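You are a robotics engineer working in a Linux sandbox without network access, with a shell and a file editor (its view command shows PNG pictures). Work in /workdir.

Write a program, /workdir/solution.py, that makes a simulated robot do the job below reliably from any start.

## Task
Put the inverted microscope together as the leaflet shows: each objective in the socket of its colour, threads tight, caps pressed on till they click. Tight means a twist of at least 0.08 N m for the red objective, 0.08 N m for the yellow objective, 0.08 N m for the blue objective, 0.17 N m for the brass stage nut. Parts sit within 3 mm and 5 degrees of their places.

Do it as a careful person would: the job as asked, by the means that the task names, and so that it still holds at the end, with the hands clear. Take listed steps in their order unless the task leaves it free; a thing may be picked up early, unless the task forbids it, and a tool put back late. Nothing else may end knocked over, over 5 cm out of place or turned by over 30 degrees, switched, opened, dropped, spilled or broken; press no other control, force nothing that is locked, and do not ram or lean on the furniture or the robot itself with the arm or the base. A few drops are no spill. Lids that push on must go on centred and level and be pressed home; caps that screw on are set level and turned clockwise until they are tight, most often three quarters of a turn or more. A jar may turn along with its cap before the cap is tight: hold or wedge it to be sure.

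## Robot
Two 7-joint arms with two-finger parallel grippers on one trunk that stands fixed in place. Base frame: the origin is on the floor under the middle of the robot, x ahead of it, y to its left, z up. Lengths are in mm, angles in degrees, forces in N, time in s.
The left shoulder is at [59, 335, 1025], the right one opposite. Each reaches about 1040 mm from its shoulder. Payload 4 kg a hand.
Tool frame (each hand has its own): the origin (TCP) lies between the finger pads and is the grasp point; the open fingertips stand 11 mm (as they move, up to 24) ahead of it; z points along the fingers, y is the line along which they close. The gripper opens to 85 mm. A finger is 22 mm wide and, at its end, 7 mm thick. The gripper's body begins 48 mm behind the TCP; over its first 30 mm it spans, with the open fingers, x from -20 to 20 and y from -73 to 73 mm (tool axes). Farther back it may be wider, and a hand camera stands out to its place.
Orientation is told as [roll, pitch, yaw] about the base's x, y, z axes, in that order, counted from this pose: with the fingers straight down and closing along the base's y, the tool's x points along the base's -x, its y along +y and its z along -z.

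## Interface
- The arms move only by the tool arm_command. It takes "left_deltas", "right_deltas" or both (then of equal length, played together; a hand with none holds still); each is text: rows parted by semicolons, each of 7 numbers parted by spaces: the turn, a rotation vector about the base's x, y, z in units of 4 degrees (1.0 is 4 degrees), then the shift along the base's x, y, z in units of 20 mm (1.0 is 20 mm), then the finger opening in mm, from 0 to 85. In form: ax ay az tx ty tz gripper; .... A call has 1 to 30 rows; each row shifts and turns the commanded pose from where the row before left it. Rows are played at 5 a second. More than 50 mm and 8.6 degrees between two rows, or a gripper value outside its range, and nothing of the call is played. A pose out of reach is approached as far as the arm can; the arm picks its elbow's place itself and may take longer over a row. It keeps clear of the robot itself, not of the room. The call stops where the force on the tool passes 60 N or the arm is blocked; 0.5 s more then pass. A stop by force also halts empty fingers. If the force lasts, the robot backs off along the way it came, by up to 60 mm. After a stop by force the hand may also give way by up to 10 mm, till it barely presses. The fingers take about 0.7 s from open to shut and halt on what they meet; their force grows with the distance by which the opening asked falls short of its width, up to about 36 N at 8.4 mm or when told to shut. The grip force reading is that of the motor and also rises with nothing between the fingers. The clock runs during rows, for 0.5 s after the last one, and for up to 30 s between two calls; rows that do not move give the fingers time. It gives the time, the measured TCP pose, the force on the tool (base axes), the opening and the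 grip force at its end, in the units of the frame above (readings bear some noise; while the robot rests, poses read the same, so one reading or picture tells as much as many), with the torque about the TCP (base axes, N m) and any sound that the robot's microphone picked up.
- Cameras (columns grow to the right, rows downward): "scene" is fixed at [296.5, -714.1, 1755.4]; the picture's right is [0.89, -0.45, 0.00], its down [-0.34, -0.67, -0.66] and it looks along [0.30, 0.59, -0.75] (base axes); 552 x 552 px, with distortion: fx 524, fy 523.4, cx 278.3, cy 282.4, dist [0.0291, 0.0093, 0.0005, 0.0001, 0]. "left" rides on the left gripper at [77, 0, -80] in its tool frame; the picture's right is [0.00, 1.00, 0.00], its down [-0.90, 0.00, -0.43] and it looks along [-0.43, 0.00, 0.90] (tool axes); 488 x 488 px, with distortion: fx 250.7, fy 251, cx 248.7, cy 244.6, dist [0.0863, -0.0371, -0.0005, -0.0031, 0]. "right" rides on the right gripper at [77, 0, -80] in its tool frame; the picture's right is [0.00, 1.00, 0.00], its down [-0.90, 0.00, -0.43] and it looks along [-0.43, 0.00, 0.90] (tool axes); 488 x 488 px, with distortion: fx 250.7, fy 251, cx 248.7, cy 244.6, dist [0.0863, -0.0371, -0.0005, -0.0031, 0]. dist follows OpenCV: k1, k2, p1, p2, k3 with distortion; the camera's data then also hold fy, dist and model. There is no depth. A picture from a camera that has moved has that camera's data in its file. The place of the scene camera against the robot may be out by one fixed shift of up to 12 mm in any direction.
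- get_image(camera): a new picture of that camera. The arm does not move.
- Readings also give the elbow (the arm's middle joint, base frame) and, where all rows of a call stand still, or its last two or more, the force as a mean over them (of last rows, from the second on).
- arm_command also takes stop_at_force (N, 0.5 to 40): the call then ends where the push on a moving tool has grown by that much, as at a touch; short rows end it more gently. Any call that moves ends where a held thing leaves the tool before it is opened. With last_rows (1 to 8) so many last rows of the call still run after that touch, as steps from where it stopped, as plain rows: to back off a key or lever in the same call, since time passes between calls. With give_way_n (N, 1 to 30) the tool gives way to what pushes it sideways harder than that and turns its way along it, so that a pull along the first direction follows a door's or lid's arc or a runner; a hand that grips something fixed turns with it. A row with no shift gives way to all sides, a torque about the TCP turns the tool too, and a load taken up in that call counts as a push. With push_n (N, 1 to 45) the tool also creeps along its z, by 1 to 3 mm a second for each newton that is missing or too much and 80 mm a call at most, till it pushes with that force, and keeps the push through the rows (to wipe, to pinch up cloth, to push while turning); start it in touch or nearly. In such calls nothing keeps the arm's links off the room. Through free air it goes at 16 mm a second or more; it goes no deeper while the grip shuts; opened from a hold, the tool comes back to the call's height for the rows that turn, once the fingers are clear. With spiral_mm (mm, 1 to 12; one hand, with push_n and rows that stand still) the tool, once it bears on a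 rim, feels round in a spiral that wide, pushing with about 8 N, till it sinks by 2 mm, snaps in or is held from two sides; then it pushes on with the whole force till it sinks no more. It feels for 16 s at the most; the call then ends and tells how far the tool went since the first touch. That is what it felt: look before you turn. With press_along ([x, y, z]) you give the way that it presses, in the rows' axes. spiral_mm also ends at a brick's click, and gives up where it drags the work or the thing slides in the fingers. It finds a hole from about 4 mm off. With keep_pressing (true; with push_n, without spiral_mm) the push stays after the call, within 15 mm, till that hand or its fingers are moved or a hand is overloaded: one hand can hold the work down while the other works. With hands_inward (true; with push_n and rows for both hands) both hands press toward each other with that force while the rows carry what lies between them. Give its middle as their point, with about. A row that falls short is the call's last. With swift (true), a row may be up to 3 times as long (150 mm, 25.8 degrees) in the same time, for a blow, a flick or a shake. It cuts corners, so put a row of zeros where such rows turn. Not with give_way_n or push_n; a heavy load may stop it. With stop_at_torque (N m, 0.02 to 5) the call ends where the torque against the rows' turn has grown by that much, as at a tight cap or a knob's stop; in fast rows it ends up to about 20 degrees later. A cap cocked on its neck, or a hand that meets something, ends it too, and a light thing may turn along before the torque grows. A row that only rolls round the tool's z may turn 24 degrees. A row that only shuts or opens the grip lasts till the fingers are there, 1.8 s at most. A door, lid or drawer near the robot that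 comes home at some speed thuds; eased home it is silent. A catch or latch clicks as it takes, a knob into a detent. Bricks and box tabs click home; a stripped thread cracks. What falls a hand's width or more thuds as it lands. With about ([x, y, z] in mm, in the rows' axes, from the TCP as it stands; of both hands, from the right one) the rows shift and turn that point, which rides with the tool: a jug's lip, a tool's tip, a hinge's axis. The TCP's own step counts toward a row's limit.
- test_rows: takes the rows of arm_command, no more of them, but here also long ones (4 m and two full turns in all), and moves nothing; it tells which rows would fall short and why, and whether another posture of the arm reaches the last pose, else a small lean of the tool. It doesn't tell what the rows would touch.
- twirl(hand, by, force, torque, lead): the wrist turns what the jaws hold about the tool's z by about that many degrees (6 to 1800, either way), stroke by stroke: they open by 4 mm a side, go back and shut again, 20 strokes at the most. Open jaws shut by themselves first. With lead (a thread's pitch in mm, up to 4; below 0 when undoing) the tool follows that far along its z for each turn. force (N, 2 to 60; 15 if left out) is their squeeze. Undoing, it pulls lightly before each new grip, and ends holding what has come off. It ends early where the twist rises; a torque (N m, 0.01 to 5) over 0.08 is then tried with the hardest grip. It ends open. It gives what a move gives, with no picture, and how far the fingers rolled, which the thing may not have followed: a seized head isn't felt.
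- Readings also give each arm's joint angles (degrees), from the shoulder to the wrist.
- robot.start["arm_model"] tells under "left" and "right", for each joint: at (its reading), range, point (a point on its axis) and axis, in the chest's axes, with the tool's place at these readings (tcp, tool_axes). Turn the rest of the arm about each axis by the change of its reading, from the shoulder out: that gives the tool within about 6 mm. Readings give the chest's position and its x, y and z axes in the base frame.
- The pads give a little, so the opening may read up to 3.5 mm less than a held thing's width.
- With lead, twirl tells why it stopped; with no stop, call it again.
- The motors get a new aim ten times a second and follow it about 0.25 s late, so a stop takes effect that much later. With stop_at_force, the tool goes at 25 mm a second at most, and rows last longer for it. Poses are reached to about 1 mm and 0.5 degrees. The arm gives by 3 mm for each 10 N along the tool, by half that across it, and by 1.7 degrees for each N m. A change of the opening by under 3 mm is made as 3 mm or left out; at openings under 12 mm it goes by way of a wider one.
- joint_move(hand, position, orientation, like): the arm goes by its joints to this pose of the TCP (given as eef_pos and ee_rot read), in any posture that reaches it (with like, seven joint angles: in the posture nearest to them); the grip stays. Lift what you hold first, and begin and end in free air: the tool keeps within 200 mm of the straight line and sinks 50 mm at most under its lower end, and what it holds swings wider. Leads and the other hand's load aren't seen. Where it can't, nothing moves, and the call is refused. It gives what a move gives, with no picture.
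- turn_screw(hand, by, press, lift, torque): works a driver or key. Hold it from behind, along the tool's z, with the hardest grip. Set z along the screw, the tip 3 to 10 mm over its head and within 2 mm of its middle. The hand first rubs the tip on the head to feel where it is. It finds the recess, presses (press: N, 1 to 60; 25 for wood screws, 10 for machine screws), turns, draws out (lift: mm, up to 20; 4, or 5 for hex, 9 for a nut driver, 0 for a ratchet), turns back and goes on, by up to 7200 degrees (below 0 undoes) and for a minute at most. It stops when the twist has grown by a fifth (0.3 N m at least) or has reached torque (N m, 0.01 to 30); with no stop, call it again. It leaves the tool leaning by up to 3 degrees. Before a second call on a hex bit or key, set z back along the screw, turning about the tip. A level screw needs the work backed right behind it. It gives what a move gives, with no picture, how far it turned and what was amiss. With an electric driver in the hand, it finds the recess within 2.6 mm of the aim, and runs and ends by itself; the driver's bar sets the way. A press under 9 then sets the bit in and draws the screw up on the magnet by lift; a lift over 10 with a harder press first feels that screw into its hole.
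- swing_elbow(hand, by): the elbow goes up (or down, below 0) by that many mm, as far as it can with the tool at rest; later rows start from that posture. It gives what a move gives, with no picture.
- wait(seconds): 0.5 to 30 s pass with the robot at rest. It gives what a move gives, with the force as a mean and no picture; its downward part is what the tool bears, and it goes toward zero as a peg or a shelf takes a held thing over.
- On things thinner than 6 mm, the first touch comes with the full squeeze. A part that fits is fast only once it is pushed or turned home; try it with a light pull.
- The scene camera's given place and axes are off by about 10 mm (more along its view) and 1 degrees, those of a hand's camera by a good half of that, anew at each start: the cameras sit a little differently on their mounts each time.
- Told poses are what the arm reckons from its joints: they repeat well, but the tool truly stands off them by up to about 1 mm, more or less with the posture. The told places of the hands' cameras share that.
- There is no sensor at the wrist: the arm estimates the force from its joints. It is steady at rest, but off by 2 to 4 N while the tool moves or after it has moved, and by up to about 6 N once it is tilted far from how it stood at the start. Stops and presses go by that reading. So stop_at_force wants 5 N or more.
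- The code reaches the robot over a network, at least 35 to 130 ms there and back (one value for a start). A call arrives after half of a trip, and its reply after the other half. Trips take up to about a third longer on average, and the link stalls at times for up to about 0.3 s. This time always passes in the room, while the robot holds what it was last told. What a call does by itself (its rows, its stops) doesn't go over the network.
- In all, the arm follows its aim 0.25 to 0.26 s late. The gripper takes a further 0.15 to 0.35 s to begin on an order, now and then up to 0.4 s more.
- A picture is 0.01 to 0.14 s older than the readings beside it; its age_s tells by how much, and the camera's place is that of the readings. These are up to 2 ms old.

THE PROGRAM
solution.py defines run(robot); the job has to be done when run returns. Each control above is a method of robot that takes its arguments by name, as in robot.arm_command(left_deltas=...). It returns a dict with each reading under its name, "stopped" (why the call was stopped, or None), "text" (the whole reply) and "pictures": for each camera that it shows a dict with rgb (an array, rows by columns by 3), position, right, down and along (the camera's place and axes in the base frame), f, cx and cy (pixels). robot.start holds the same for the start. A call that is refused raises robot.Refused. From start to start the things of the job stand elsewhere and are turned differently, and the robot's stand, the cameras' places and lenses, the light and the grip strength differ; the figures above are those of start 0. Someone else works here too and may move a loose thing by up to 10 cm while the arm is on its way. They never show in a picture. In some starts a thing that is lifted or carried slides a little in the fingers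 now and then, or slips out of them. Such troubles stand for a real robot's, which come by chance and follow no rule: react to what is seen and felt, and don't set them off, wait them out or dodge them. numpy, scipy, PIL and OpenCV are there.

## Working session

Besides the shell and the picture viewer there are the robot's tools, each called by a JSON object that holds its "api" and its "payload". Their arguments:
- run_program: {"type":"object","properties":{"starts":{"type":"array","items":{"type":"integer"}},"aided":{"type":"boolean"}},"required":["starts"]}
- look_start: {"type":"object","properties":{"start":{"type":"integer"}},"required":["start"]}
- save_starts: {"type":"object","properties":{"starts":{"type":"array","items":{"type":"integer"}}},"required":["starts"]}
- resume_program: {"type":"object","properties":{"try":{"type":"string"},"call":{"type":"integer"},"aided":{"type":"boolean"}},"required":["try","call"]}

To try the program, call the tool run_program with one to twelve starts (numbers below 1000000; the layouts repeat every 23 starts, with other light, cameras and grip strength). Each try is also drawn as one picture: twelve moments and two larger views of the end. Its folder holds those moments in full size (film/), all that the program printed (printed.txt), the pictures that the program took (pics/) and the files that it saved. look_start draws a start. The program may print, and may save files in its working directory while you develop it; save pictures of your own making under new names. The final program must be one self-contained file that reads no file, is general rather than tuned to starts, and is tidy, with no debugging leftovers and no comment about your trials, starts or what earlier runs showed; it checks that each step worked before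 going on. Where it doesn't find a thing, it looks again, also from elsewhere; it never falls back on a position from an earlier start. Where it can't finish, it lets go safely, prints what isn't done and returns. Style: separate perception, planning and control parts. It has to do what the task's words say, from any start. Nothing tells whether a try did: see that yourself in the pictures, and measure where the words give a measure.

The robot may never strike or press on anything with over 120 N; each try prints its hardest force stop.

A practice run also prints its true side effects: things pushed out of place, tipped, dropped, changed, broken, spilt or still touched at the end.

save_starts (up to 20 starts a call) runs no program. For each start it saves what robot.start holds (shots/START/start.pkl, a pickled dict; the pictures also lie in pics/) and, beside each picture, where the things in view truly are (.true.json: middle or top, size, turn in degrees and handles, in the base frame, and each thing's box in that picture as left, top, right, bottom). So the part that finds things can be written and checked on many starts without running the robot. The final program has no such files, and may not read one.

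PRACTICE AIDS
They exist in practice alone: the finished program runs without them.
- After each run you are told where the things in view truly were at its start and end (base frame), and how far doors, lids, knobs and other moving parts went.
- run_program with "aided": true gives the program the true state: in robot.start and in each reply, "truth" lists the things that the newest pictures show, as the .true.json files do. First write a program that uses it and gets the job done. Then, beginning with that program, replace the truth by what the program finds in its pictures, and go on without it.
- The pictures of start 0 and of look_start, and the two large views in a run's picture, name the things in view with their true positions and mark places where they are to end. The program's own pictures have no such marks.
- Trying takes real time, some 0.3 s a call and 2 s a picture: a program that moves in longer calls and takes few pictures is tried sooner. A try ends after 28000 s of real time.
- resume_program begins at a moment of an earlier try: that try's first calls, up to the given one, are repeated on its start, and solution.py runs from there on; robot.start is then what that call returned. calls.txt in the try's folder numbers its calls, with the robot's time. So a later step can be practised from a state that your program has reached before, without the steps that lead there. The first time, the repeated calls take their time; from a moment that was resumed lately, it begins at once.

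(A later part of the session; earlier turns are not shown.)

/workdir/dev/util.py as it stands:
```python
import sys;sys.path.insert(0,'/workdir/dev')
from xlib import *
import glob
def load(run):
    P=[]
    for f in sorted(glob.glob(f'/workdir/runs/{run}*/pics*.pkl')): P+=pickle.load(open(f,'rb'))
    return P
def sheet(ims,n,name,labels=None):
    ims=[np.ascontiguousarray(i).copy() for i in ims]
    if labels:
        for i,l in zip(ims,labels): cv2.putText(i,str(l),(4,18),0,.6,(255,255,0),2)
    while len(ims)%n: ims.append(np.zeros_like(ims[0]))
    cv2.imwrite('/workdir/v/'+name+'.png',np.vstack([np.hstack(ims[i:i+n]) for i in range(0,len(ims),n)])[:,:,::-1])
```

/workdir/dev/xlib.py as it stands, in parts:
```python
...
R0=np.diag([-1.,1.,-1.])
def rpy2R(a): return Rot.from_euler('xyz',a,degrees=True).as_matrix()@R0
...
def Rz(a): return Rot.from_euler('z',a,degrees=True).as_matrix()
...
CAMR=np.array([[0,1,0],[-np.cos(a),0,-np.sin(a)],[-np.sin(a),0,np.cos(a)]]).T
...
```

View /workdir/v/a.png

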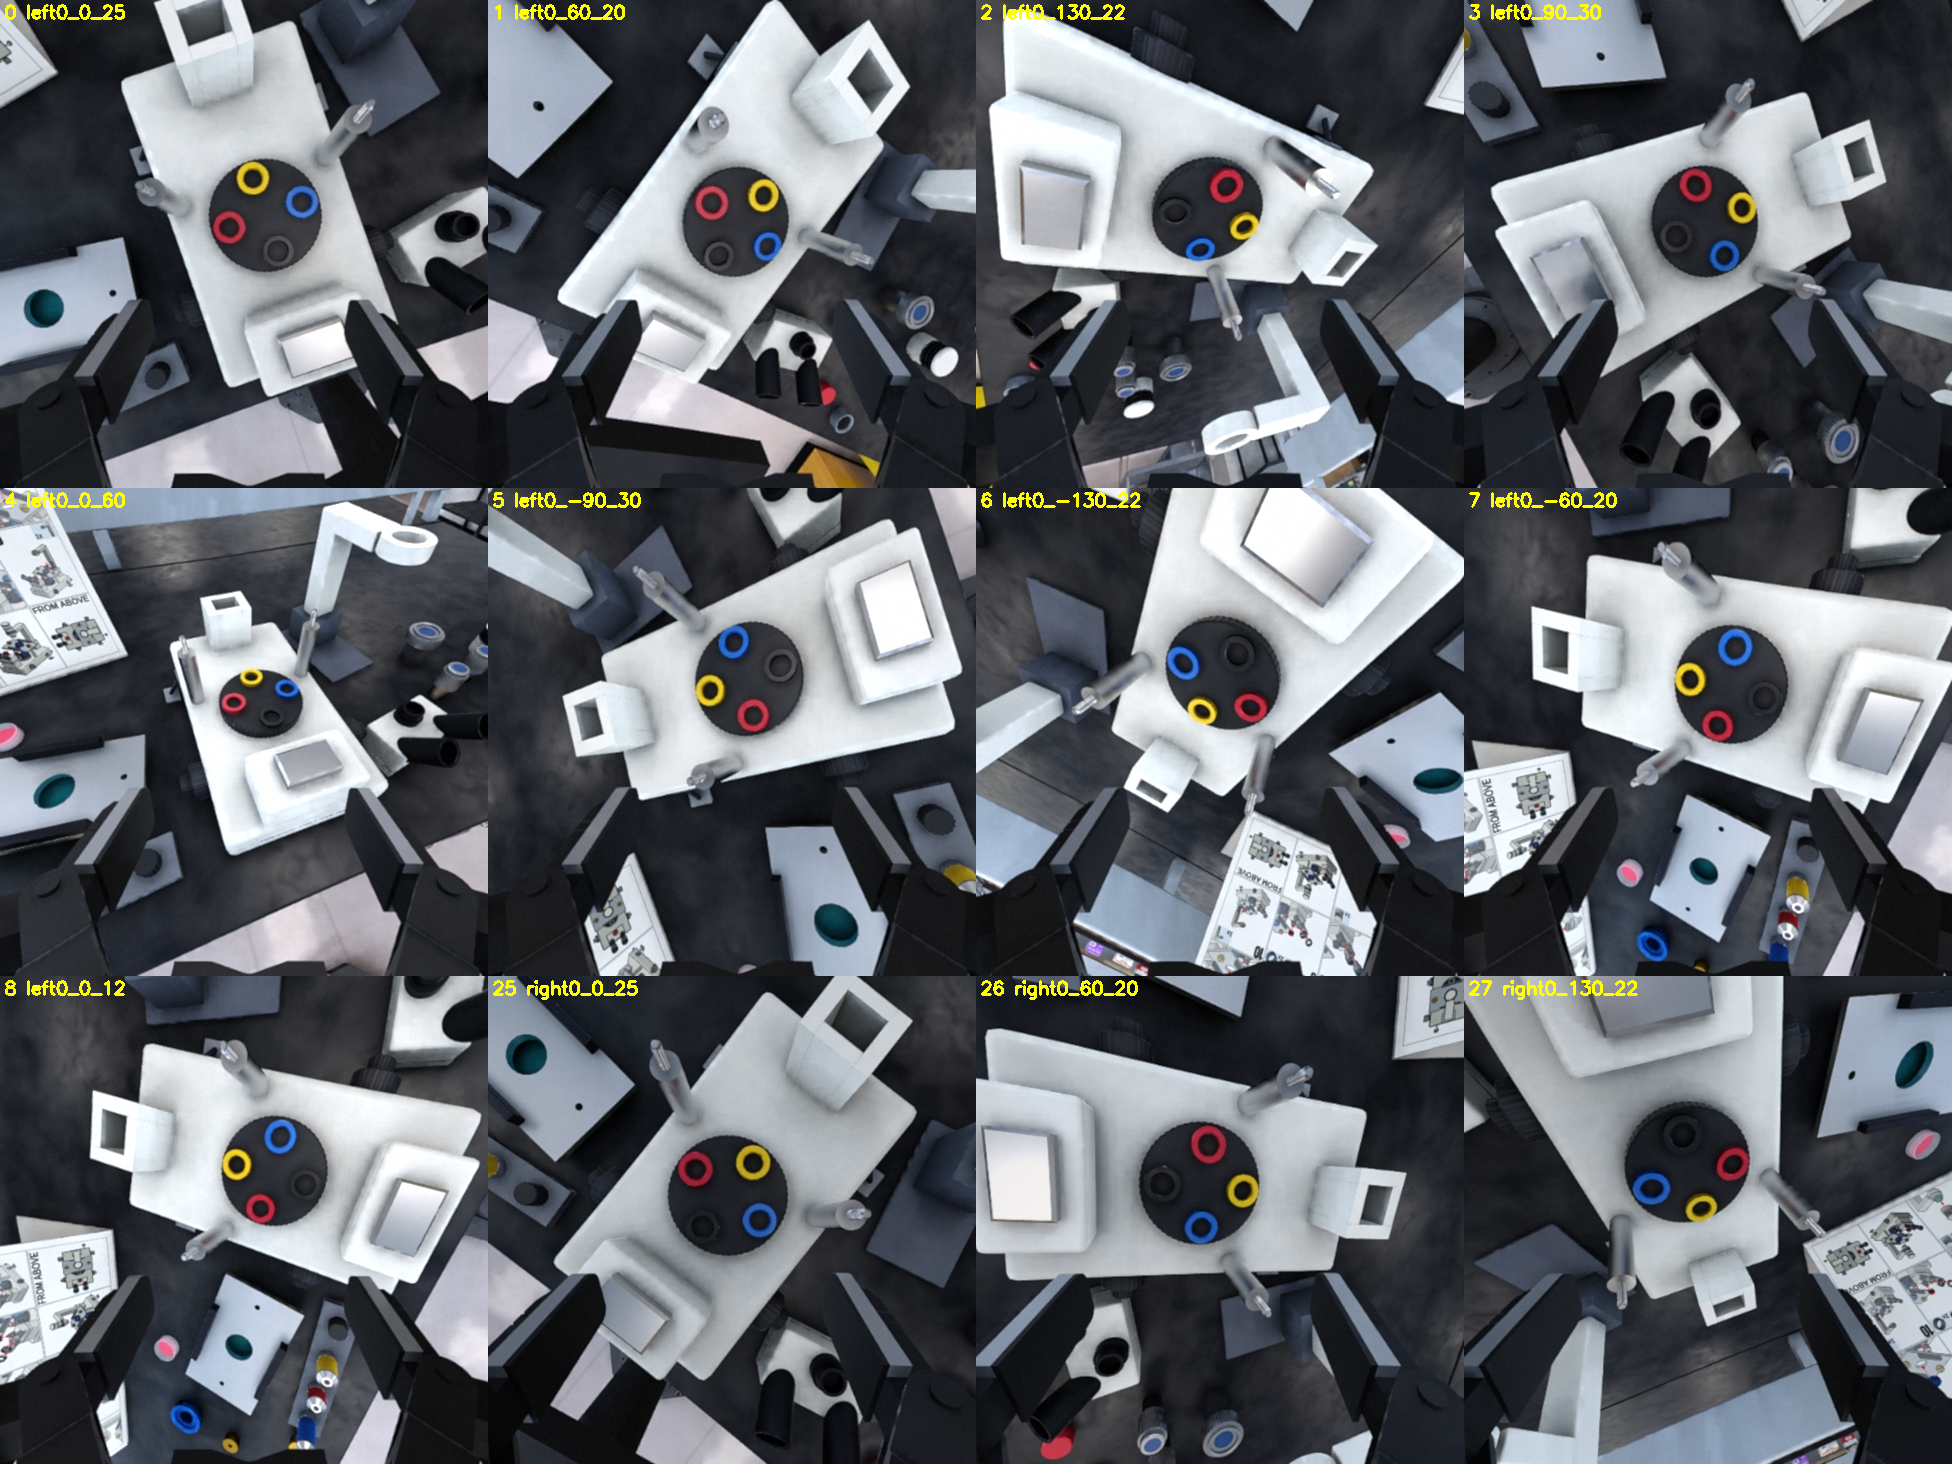

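```bash
cd /workdir; python3 -c "
import sys;sys.path.insert(0,'dev')
from util import *
P=load('004')
I=[9,11,14,17,19,34,36,39,42,44,47,52]
sheet([(255*(P[i]['rgb']/255.)**.7).astype('uint8') for i in I],4,'a',[f'{i} '+P[i]['tag'] for i in I])
"
```

```text
(no output)
```

View /workdir/v/a.png

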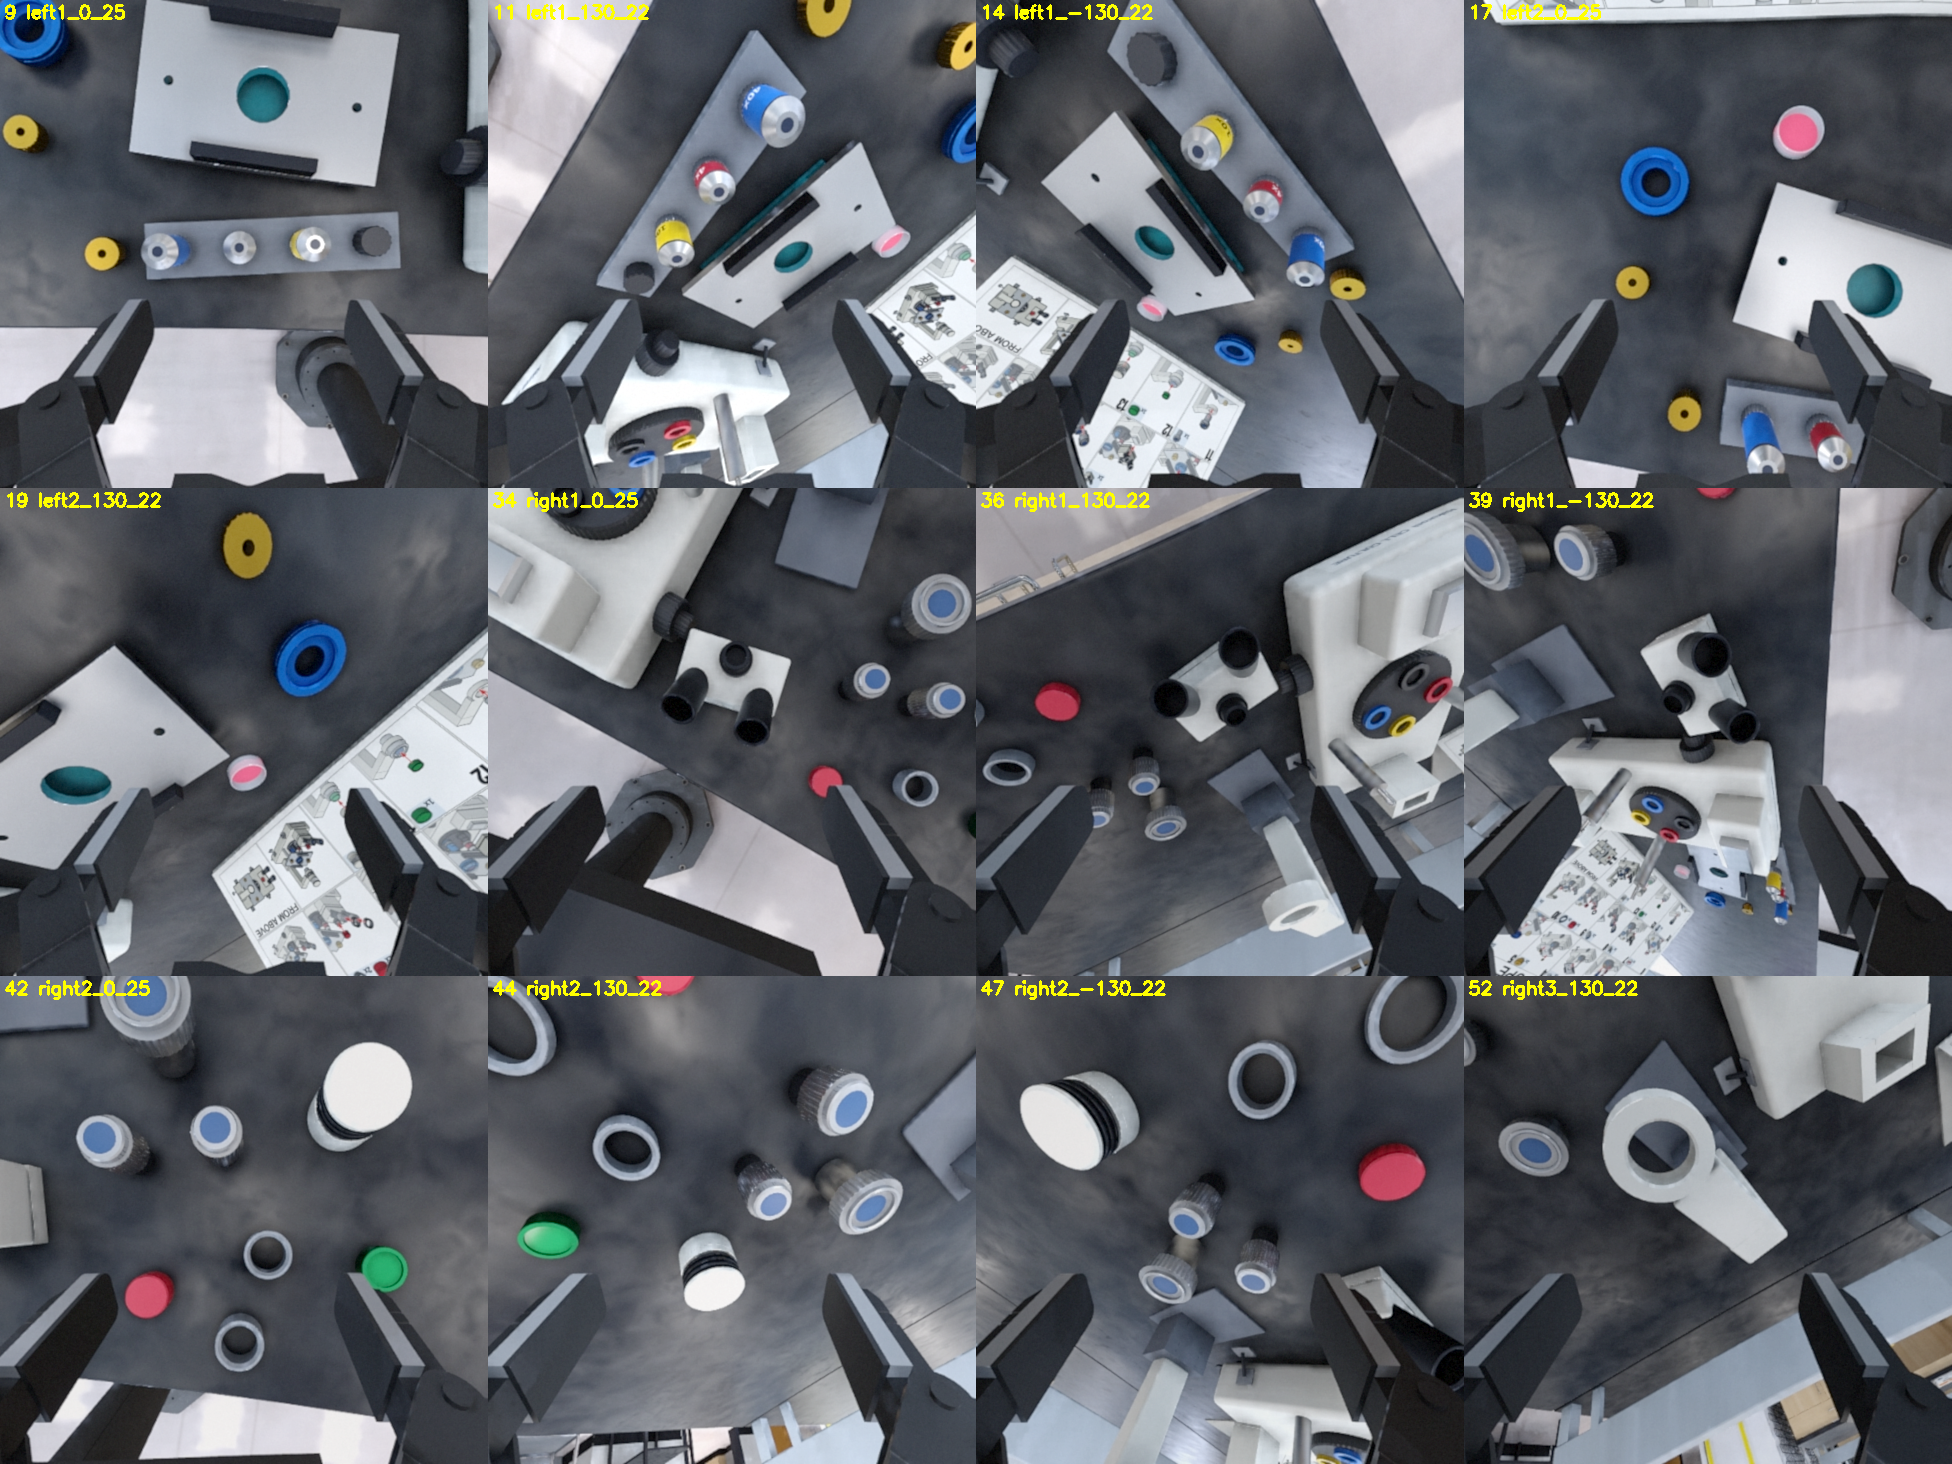

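```bash
cd /workdir; cat > dev/fit0.py <<'EOF'
from util import *
from scipy.ndimage import gaussian_filter1d
def rot(v): return Rot.from_rotvec(v,degrees=True).as_matrix()
class View:
    def __init__(s,p,mount=None):
        s.p=p;s.hand=p.get('cam');s.rgb=p['rgb'];s.img=cv2.GaussianBlur(p['rgb'].astype('f'),(0,0),.6)
        s.R0=Rot.from_matrix(np.stack([p['right'],p['down'],p['along']],1)).as_matrix();s.p0=np.array(p['position'])
        s.set(np.zeros(6) if mount is None else mount)
    def set(s,m): s.R=s.R0@rot(m[3:]);s.pos=s.p0+s.R0@m[:3];s.d=dict(s.p,position=s.pos,right=s.R[:,0],down=s.R[:,1],along=s.R[:,2])
    def proj(s,X): return proj(s.d,X)
    def ray(s,uv): return ray(s.d,uv)
    def onz(s,uv,z): return onz(s.d,uv,z)
CH={'red':[1,-.5,-.5],'yellow':[.5,.5,-1],'blue':[-1,0,1],'green':[-.5,1,-.5],'bright':[.33,.34,.33],'dark':[-.33,-.34,-.33],'any':[0,0,0]}
def circ(c,r,ch,n=32,ax=(0,0,1),sg=1):
    ax=np.array(ax,float);u=np.cross([0,1,0],ax);u/=np.linalg.norm(u);w=np.cross(ax,u)
    a=np.arange(n)*2*np.pi/n;N=np.cos(a)[:,None]*u+np.sin(a)[:,None]*w
    return np.hstack([np.array(c)+r*N,np.cross(ax,N),N,np.tile(np.array(CH[ch])*sg,(n,1))])
def seg(a,b,N,ch,n=10):
    a=np.array(a,float);b=np.array(b,float);t=np.linspace(.12,.88,n)[:,None];T=(b-a)/np.linalg.norm(b-a)
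    return np.hstack([a+(b-a)*t,np.tile([*T,*N,*CH[ch]],(n,1))])
def rect(x0,x1,y0,y1,z,ch,n=10):
    return np.vstack([seg([x0,y0,z],[x0,y1,z],[-1,0,0],ch,n),seg([x1,y0,z],[x1,y1,z],[1,0,0],ch,n),seg([x0,y0,z],[x1,y0,z],[0,-1,0],ch,n),seg([x0,y1,z],[x1,y1,z],[0,1,0],ch,n)])
def place(E,R,p):
    E=E.copy();E[:,:3]=E[:,:3]@R.T+p;E[:,3:6]=E[:,3:6]@R.T;E[:,6:9]=E[:,6:9]@R.T;return E
def search(v,E,rng,thr=5):
    q=v.proj(E[:,:3]);t=v.proj(E[:,:3]+E[:,3:6]*.1)-q;o=v.proj(E[:,:3]+E[:,6:9]*.1)-q
    n=np.stack([t[:,1],-t[:,0]],1);n/=np.linalg.norm(n,axis=1)[:,None];n*=np.sign((n*o).sum(1))[:,None]
    s=np.arange(-rng-1,rng+1.01,.5)
    m=(q[:,None]+n[:,None]*s[None,:,None]).astype('f')
    I=cv2.remap(v.img,m,None,cv2.INTER_CUBIC,borderMode=cv2.BORDER_REPLICATE)
    G=I[:,:-2]-I[:,2:];s=s[1:-1]
    g=np.where(np.abs(E[:,9:12]).sum(1)[:,None]>0,(G*E[:,None,9:12]).sum(2),np.linalg.norm(G,axis=2)/1.7)
    pk=(g[:,1:-1]>=g[:,:-2])&(g[:,1:-1]>g[:,2:])
    sc=np.where(pk,g[:,1:-1]*np.exp(-.5*(s[1:-1]/rng)**2),0);k=sc.argmax(1)+1;i=np.arange(len(E))
    a,b,c=g[i,k-1],g[i,k],g[i,k+1];d=s[k]+.25*(a-c)/np.minimum(a-2*b+c,-1e-6)
    ok=(sc.max(1)>thr)&(q>4).all(1)&(q<483).all(1)&~((q[:,1]>292)&(np.abs(q[:,0]-240)>85))&((E[:,:3]-v.pos)@v.R[:,2]>30)
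    return q+n*np.where(ok,d,0)[:,None],n,ok
def fit(fn,x,views,rngs=(6,4,2,2),prior=None,c=.5,verbose=True):
    x=np.array(x,float);x0=x.copy();pr=np.ones(len(x))*50 if prior is None else np.array(prior,float)
    for rng in rngs:
        M=[]
        for v in views:
            E=fn(x,v);q,n,ok=search(v,E,rng)
            if E.shape[1]>12: ok&=E[:,12]>0
            M.append((q,n,ok))
        def res(x): return np.concatenate([((v.proj(E[:,:3])-q)*n).sum(1)[ok] for v,(q,n,ok) in zip(views,M) for E in [fn(x,v)]])
        r=res(x);J=np.stack([(res(x+np.eye(len(x))[i]*.01)-r)/.01 for i in range(len(x))],1)
        dx=np.zeros(len(x))
        for it in range(10):
            cc=max(c,rng*.5*.7**it);w=1/(1+((r+J@dx)/cc)**2)**2
            H=J.T@(J*w[:,None])+np.diag(1/pr**2);dx=-np.linalg.solve(H,J.T@(w*r)+(x-x0)/pr**2)
        x+=dx
    r=res(x)
    if verbose: print('n',len(r),'med',np.median(np.abs(r)).round(3),'inl',np.mean(np.abs(r)<.7).round(2))
    return x
def tri(obs):
    A=np.zeros((3,3));b=np.zeros(3)
    for v,uv in obs:
        d=v.ray(uv)[0];d/=np.linalg.norm(d);M=np.eye(3)-np.outer(d,d);A+=M;b+=M@v.pos
    return np.linalg.solve(A,b)
def crop(v,c,half,E=None,size=480,gam=.7):
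    q=v.proj(c)[0];h=half*v.p['f']/((np.array(c)-v.pos)@v.R[:,2]);k=size/(2*h)
    im=cv2.warpAffine(v.rgb,np.array([[k,0,size/2-k*q[0]],[0,k,size/2-k*q[1]]]),(size,size),flags=cv2.INTER_CUBIC)
    im=(255*(im/255.)**gam).astype('uint8')
    if E is not None:
        for u in (v.proj(E[:,:3])-q)*k+size/2:
            if np.abs(u).max()<5000: cv2.circle(im,(int(u[0]*16),int(u[1]*16)),20,(0,255,0),-1,cv2.LINE_AA,4)
    return im
np.set_printoptions(precision=2,suppress=True,linewidth=170)
EOF
cat > dev/c1.py <<'EOF'
from fit0 import *
from scipy.optimize import least_squares
P=load('004')
for h in('left','right'):
    A=np.array([rpy2R(p['state'][h+'_ee_rot']).T@(p['position']-p['state'][h+'_eef_pos']) for p in P if p['cam']==h]);print(A.mean(0),A.std(0))
    A=np.array([Rot.from_matrix(CAMR.T@rpy2R(p['state'][h+'_ee_rot']).T@View(p).R).as_rotvec(degrees=True) for p in P if p['cam']==h]);print(A.mean(0),A.std(0))
M={}
for h in('left','right'):
    V=[View(p) for p in P if p['tag'].startswith(h+'0')]
    O=[]
    for v in V:
        o=[]
        for ch in('red','yellow','blue'):
            r,g,b=v.img.transpose(2,0,1)
            m={'red':r-np.maximum(g,b),'yellow':np.minimum(r,g)-b,'blue':b-r}[ch]>60
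            m[:130]=0;m[300:]=0;m[:,:160]=0;m[:,340:]=0
            cs=max(cv2.findContours(m.astype('uint8'),cv2.RETR_EXTERNAL,1)[0],key=cv2.contourArea);o.append(cv2.fitEllipse(cs)[0])
        O.append(o)
    def f(x):
        r=[]
        for v,o in zip(V,O): v.set(x[:6]);r.append(v.proj(x[6:].reshape(3,3))-o)
        return np.ravel(r)
    s=least_squares(f,[0]*6+[667,5,965]*3);print(h,s.x,np.std(s.fun))
    def fn(x,v):
        v.set(x[:6]);return np.vstack([circ(x[6+3*i:9+3*i],x[15+j],ch,sg=1-2*j) for i,ch in enumerate(('red','yellow','blue')) for j in (0,1)])
    x=fit(fn,[*s.x,14,8],V);print(x);M[h]=x[:6]
    for v in V:
        y=fit(lambda y,v:place(fn(x,v),np.eye(3),[*y,0]),[0,0],[v],verbose=False);print(y,end=' ')
    print()
pickle.dump(M,open('m004.pkl','wb'))
EOF
cd dev; python3 c1.py
```

```text
[ 76.76  -1.07 -80.72] [0.15 0.19 0.24]
[-0.1   0.    0.05] [0.1  0.1  0.05]
[ 76.32   1.12 -79.28] [0.32 0.21 0.25]
[-0.11 -0.01  0.07] [0.08 0.08 0.04]
left [  0.72   2.94  -1.86   0.96  -0.01   0.47 658.46  29.92 975.31 686.35  -9.33 974.82 647.27 -36.99 975.04] 0.18890804389611723
n 1728 med 0.21 inl 0.93
[  0.93   1.8   -2.97   0.67  -0.07   0.47 658.46  29.91 976.15 686.21  -9.23 976.1  647.1  -36.89 976.16  14.25   8.05]
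[-0.23 -0.13] [-0.01  0.32] [0.24 0.07] [-0.01  0.02] [-0.26  0.12] [-0.12 -0.01] [ 0.25 -0.17] [0.01 0.04] [ 0.09 -0.05] 
right [  9.39   5.23  12.87   0.81  -0.36  -1.02 659.06  30.15 975.66 687.43  -7.91 975.74 649.23 -36.25 975.94] 0.251640069657539
n 1728 med 0.238 inl 0.93
[  8.6    4.76  10.53   0.64  -0.13  -1.04 659.    30.3  976.49 687.62  -7.99 976.53 649.31 -36.56 976.4   14.15   8.11]
[0.06 0.09] [ 0.04 -0.03] [ 0.07 -0.03] [-0.15 -0.11] [ 0.53 -0.25] [-0.04  0.04] [-0.22 -0.38] [-0.1   0.46] [ 0.08 -0.11] 
```

```bash
cd /workdir/dev; cat > c2.py <<'EOF'
from fit0 import *
P=load('004');M=pickle.load(open('m004.pkl','rb'))
V=[View(p,M.get(p['cam'])) for p in P]
R=Rz(-9.7);o=np.array([652.8,-3.5,900])
def t(*a): print(R.T@(tri([(V[i],(u%488,v%488)) for i,u,v in a])-o))
t((7,1533,607),(3,1885,183));t((7,1577,690),(3,1822,138));t((7,1543,622),(3,1872,174))
t((7,1863,690),(5,858,575));t((7,1888,773),(5,932,642))
t((7,1661,546),(5,637,569));t((7,1633,783),(5,692,779))
t((7,1588,556),(5,601,655));t((3,1808,92),(5,640,800));t((3,1492,187),(5,955,728))
t((7,1810,780),(5,862,703));t((7,1897,803),(5,962,672))
EOF
python3 c2.py
```

```text
[151.68 -28.44 120.78]
[124.67  30.73 100.97]
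[160.54 -18.7  104.66]
[-93.75 -23.76 116.97]
[-128.21   25.89   99.98]
[ 33.86 -72.45 147.55]
[ 32.6   71.08 148.47]
[156.66 -82.69  62.28]
[161.25  85.59  55.08]
[-140.88   84.41   55.46]
[-84.3   50.26  94.54]
[-143.25   47.99   90.9 ]
```

```bash
cd /workdir/dev; cat >> fit0.py <<'EOF'
def ortho(v,o,ux,uy,xr,yr,k=4,gam=1.,grid=10):
    xs=np.arange(xr[0],xr[1],1/k);ys=np.arange(yr[1],yr[0],-1/k)
    X=np.array(o)+xs[None,:,None]*np.array(ux)+ys[:,None,None]*np.array(uy)
    im=cv2.remap(v.rgb,v.proj(X).reshape(len(ys),len(xs),2).astype('f'),None,cv2.INTER_CUBIC)
    im=(255*(im/255.)**gam).astype('uint8')
    for x in range(-300,301,grid):
        for y in range(-300,301,grid): cv2.circle(im,(int((x-xr[0])*k),int((yr[1]-y)*k)),1 if x and y else 2,(255,0,255) if x%50 and y%50 else (0,255,0),-1)
    return im
EOF
cat > c2.py <<'EOF'
from fit0 import *
P=load('004');M=pickle.load(open('m004.pkl','rb'))
V=[View(p,M.get(p['cam'])) for p in P]
R=Rz(-9.7);o=np.array([652.8,-3.5,900])
I=[3,5,7,26];ims=[]
for c in ([142,0,112],[-112,0,104]):
    ims+=[ortho(V[i],o+R@c,R[:,0],R[:,1],(-55,55),(-55,55),4,1.5) for i in I]
sheet(ims,4,'a',I*2)
EOF
python3 c2.py
```

```text
(no output)
```

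View /workdir/v/a.png

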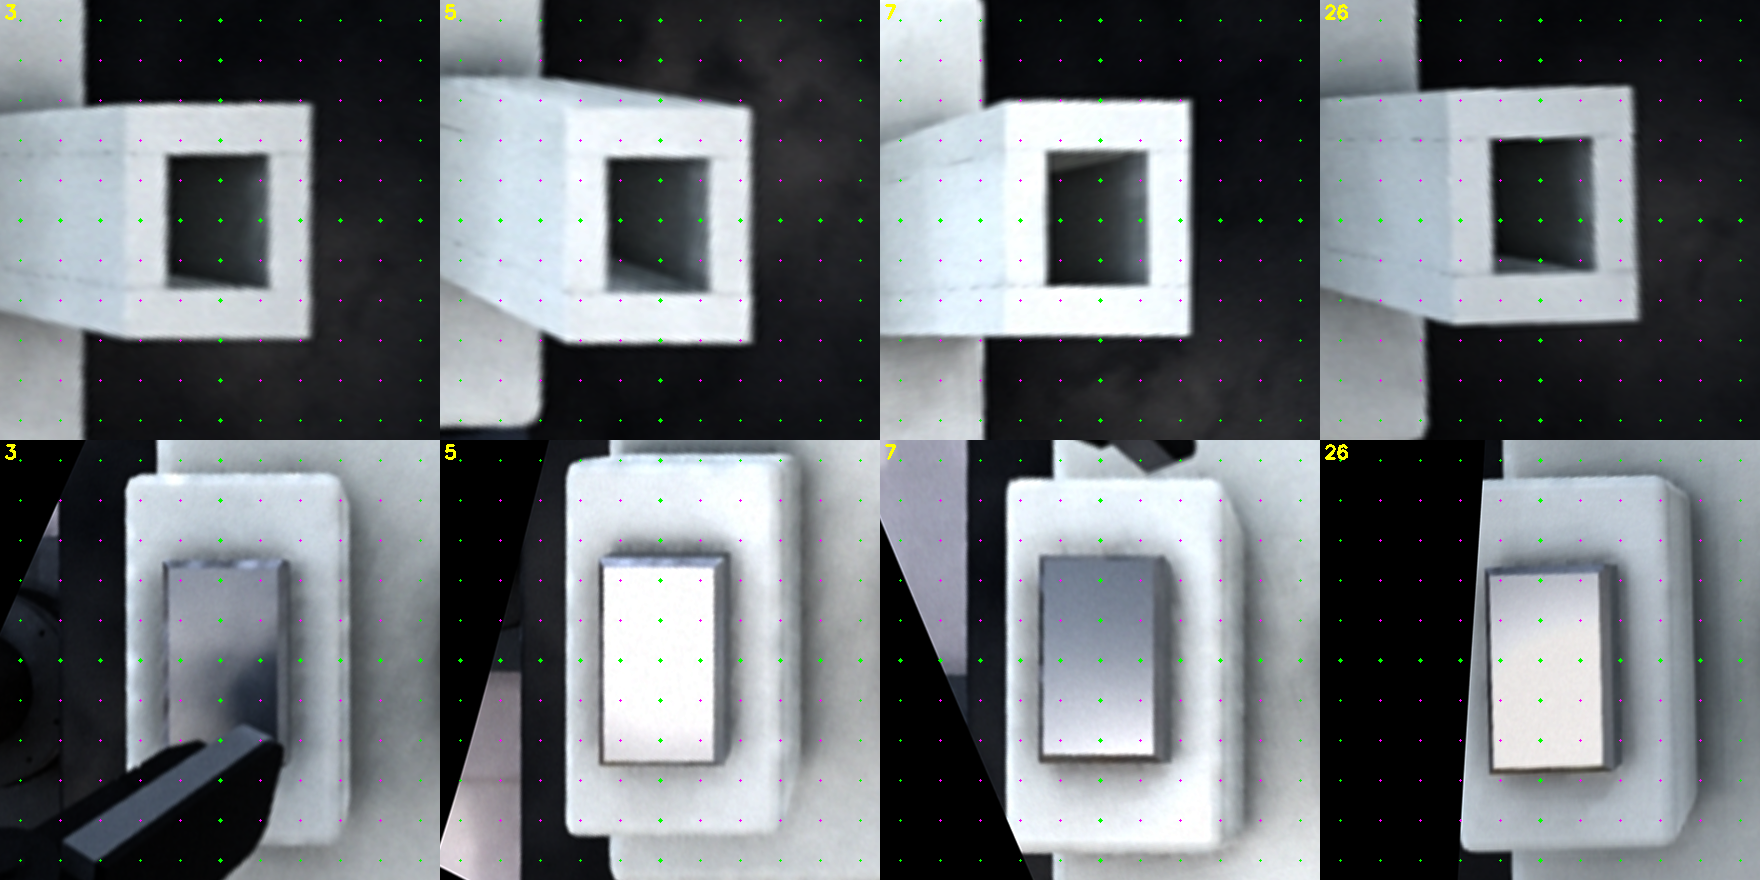

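```bash
cd /workdir/dev; cat > c3.py <<'EOF'
from fit0 import *
P=load('004');M=pickle.load(open('m004.pkl','rb'))
G=dict(rr=34,rz=76,ro=14,ri=8,tx=0,ta=0,sx=141.5,sz=112,hx=13,hy=17,ox=23,oy=29,bx=-112,bz=103,bw=16,bl=26,dr=50,dz=70)
B={}
for h,yaw in(('left',-9.7),('right',-8.3)):
    V=[View(p) for p in P if p['tag'].startswith(h+'0')]
    def fn(x,v):
        v.set(x[:6]);g=type('g',(),dict(zip(G,x[9:])))
        E=[circ(Rz(a+g.ta)@[g.rr,0,g.rz]+[0,g.tx,0],r,ch,sg=sg) for a,ch in((90,'red'),(0,'yellow'),(-90,'blue')) for r,sg in((g.ro,1),(g.ri,-1))]
        E+=[rect(g.sx-g.hx,g.sx+g.hx,-g.hy,g.hy,g.sz,'dark'),rect(g.sx-g.ox,g.sx+g.ox,-g.oy,g.oy,g.sz,'bright'),rect(g.bx-g.bw,g.bx+g.bw,-g.bl,g.bl,g.bz,'dark'),circ([0,0,g.dz],g.dr,'dark',60)]
        E=place(np.vstack(E),Rz(x[8]),[x[6],x[7],900]);vis=np.ones(len(E));vis[-100:]=(((E[:,:3]-v.pos)*E[:,6:9]).sum(1)>0)[-100:]
        return np.c_[E,vis]
    x=fit(fn,[*M[h],652.8,-3.5,yaw,*G.values()],V,(6,4,3,2,2,2));print(x[:9],{k:round(float(a),2) for k,a in zip(G,x[9:])});M[h]=x[:6];B[h]=x[6:9]
    for v in V:
        y=fit(lambda y,v:fn(x+np.r_[[0]*6,y,[0]*len(G)],v),[0,0,0],[v],verbose=False);print(y,end=' ')
    print()
pickle.dump((M,B),open('m004b.pkl','wb'))
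EOF
python3 c3.py
```

```text
n 2949 med 0.2 inl 0.94
[  0.56   1.58  -1.55   0.68   0.04   0.32 652.89  -3.66  -9.45] {'rr': 33.69, 'rz': 76.01, 'ro': 14.16, 'ri': 8.02, 'tx': 0.17, 'ta': -0.05, 'sx': 137.19, 'sz': 114.7, 'hx': 12.34, 'hy': 16.4, 'ox': 22.83, 'oy': 28.87, 'bx': -110.48, 'bz': 104.47, 'bw': 15.94, 'bl': 25.87, 'dr': 50.64, 'dz': 70.27}
[-0.19 -0.09 -0.02] [ 0.05  0.23 -0.08] [0.23 0.05 0.05] [-0.02 -0.    0.03] [-0.49  0.42 -0.12] [-0.13 -0.09 -0.05] [ 0.12 -0.12 -0.05] [ 0.02  0.11 -0.01] [ 0.13 -0.03  0.  ] 
n 2902 med 0.21 inl 0.93
[  8.7    3.83  14.62   0.58  -0.3   -0.46 654.38  -2.96  -8.85] {'rr': 33.19, 'rz': 76.06, 'ro': 13.88, 'ri': 7.96, 'tx': 0.1, 'ta': -0.04, 'sx': 134.93, 'sz': 114.46, 'hx': 12.2, 'hy': 16.21, 'ox': 22.39, 'oy': 28.38, 'bx': -108.45, 'bz': 104.05, 'bw': 15.55, 'bl': 25.32, 'dr': 49.82, 'dz': 70.71}
[ 0.04  0.12 -0.01] [0.04 0.03 0.02] [ 0.11  0.11 -0.18] [-0.18 -0.12 -0.02] [ 0.4  -0.35  0.04] [-0.02  0.02  0.07] [-0.17 -0.27  0.09] [-0.17  0.47  0.12] [ 0.07 -0.13 -0.02] 
```

```bash
cd /workdir/dev; cat > c3.py <<'EOF'
from fit0 import *
P=load('004');M,B=pickle.load(open('m004b.pkl','rb'))
G=dict(rr=34,rz=76,ro=14,ri=8,sx=138,sz=115,hx=12.4,hy=16.4,ox=23,oy=29,bx=-111,bz=104.4,bw=16,bl=26,dr=50.5,dz=70)
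C={'left':[(581,376,916,12,'yellow'),(679,421,916,12,'yellow'),(758,406,916,26,'blue'),(681,239,920,18,'dark'),(571,271,939,4,'dark'),(567,222,948,4,'dark'),(576,321,955,4,'dark')],
'right':[(586,-276,952,9,'blue'),(591,-340,952,9,'blue'),(663,-305,952,12,'blue'),(500,-455,913,16,'green')]}
for h in('left','right'):
    V=[View(p) for p in P if p['tag'].startswith(h)]
    def fn(x,v):
        v.set(x[:6]);g=type('g',(),dict(zip(G,x[9:])))
        E=[circ(Rz(a)@[g.rr,0,g.rz],r,ch,sg=sg) for a,ch in((90,'red'),(0,'yellow'),(-90,'blue')) for r,sg in((g.ro,1),(g.ri,-1))]
        E+=[rect(g.sx-g.hx,g.sx+g.hx,-g.hy,g.hy,g.sz,'dark'),rect(g.sx-g.ox,g.sx+g.ox,-g.oy,g.oy,g.sz,'bright'),rect(g.bx-g.bw,g.bx+g.bw,-g.bl,g.bl,g.bz,'dark'),circ([0,0,g.dz],g.dr,'dark',60)]
        E=place(np.vstack(E),Rz(x[8]),[x[6],x[7],900]);k=len(E)-140
        E=np.vstack([E]+[circ(c[:3],c[3],d[4]) for c,d in zip(x[9+len(G):].reshape(-1,4),C[h])])
        vis=np.ones(len(E));vis[k:]=(((E[:,:3]-v.pos)*E[:,6:9]).sum(1)>0)[k:]
        return np.c_[E,vis]
    x=fit(fn,[*M[h],*B[h],*G.values(),*[a for c in C[h] for a in c[:4]]],V,(6,4,3,2,2,2));print(x[:9],{k:round(float(a),2) for k,a in zip(G,x[9:])});print(x[9+len(G):].reshape(-1,4));M[h]=x[:6];B[h]=x[6:9]
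pickle.dump((M,B),open('m004c.pkl','wb'))
EOF
time python3 c3.py
```

```text
n 4354 med 0.219 inl 0.92
[  0.81  -0.12   3.92   0.49   0.04   0.03 653.31  -3.43  -9.19] {'rr': 32.92, 'rz': 75.69, 'ro': 13.83, 'ri': 7.83, 'sx': 133.83, 'sz': 113.48, 'hx': 12.01, 'hy': 16.0, 'ox': 22.22, 'oy': 28.23, 'bx': -108.48, 'bz': 99.11, 'bw': 16.82, 'bl': 25.82, 'dr': 49.4, 'dz': 70.24}
[[580.7  375.94 916.1   12.27]
 [678.55 420.55 915.69  12.41]
 [757.88 405.76 915.2   26.07]
 [679.95 238.37 921.25  19.85]
 [570.93 271.22 939.01   3.26]
 [566.21 221.58 948.22   3.25]
 [575.69 320.92 955.48   3.22]]
n 6101 med 0.286 inl 0.85
[  8.31   3.37  16.3    0.52  -0.27  -0.2  654.47  -2.84  -9.12] {'rr': 32.98, 'rz': 75.98, 'ro': 13.8, 'ri': 7.87, 'sx': 134.23, 'sz': 113.6, 'hx': 12.13, 'hy': 16.1, 'ox': 22.29, 'oy': 28.28, 'bx': -107.65, 'bz': 103.81, 'bw': 15.4, 'bl': 25.13, 'dr': 49.41, 'dz': 70.73}
[[ 586.75 -276.09  952.01    8.67]
 [ 591.81 -340.68  951.66    8.77]
 [ 664.16 -305.    952.32   11.46]
 [ 500.29 -455.67  913.48   15.84]]
real	0m28.640s
user	0m29.925s
sys	0m0.244s
```

```bash
cd /workdir/dev
cat > c2.py <<'EOF'
from fit0 import *
P=load('004');M,B=pickle.load(open('m004c.pkl','rb'))
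V=[View(p,M.get(p['cam'])) for p in P]
ims=[];L=[]
for I,o,yaw,h in (([34,35,37,38],[535.7,-158,945],3,55),([50,51,53,55],[735,-197,1085],3,80),([9,10,12,13],[680,238.4,921],-16,100)):
    R=Rz(yaw);ims+=[cv2.resize(ortho(V[i],o,R[:,0],R[:,1],(-h,h),(-h,h),220/h,.6 if h==55 else 1),(440,440)) for i in I];L+=I
sheet(ims,4,'a',L)
EOF
python3 c2.py
```

```text
(no output)
```

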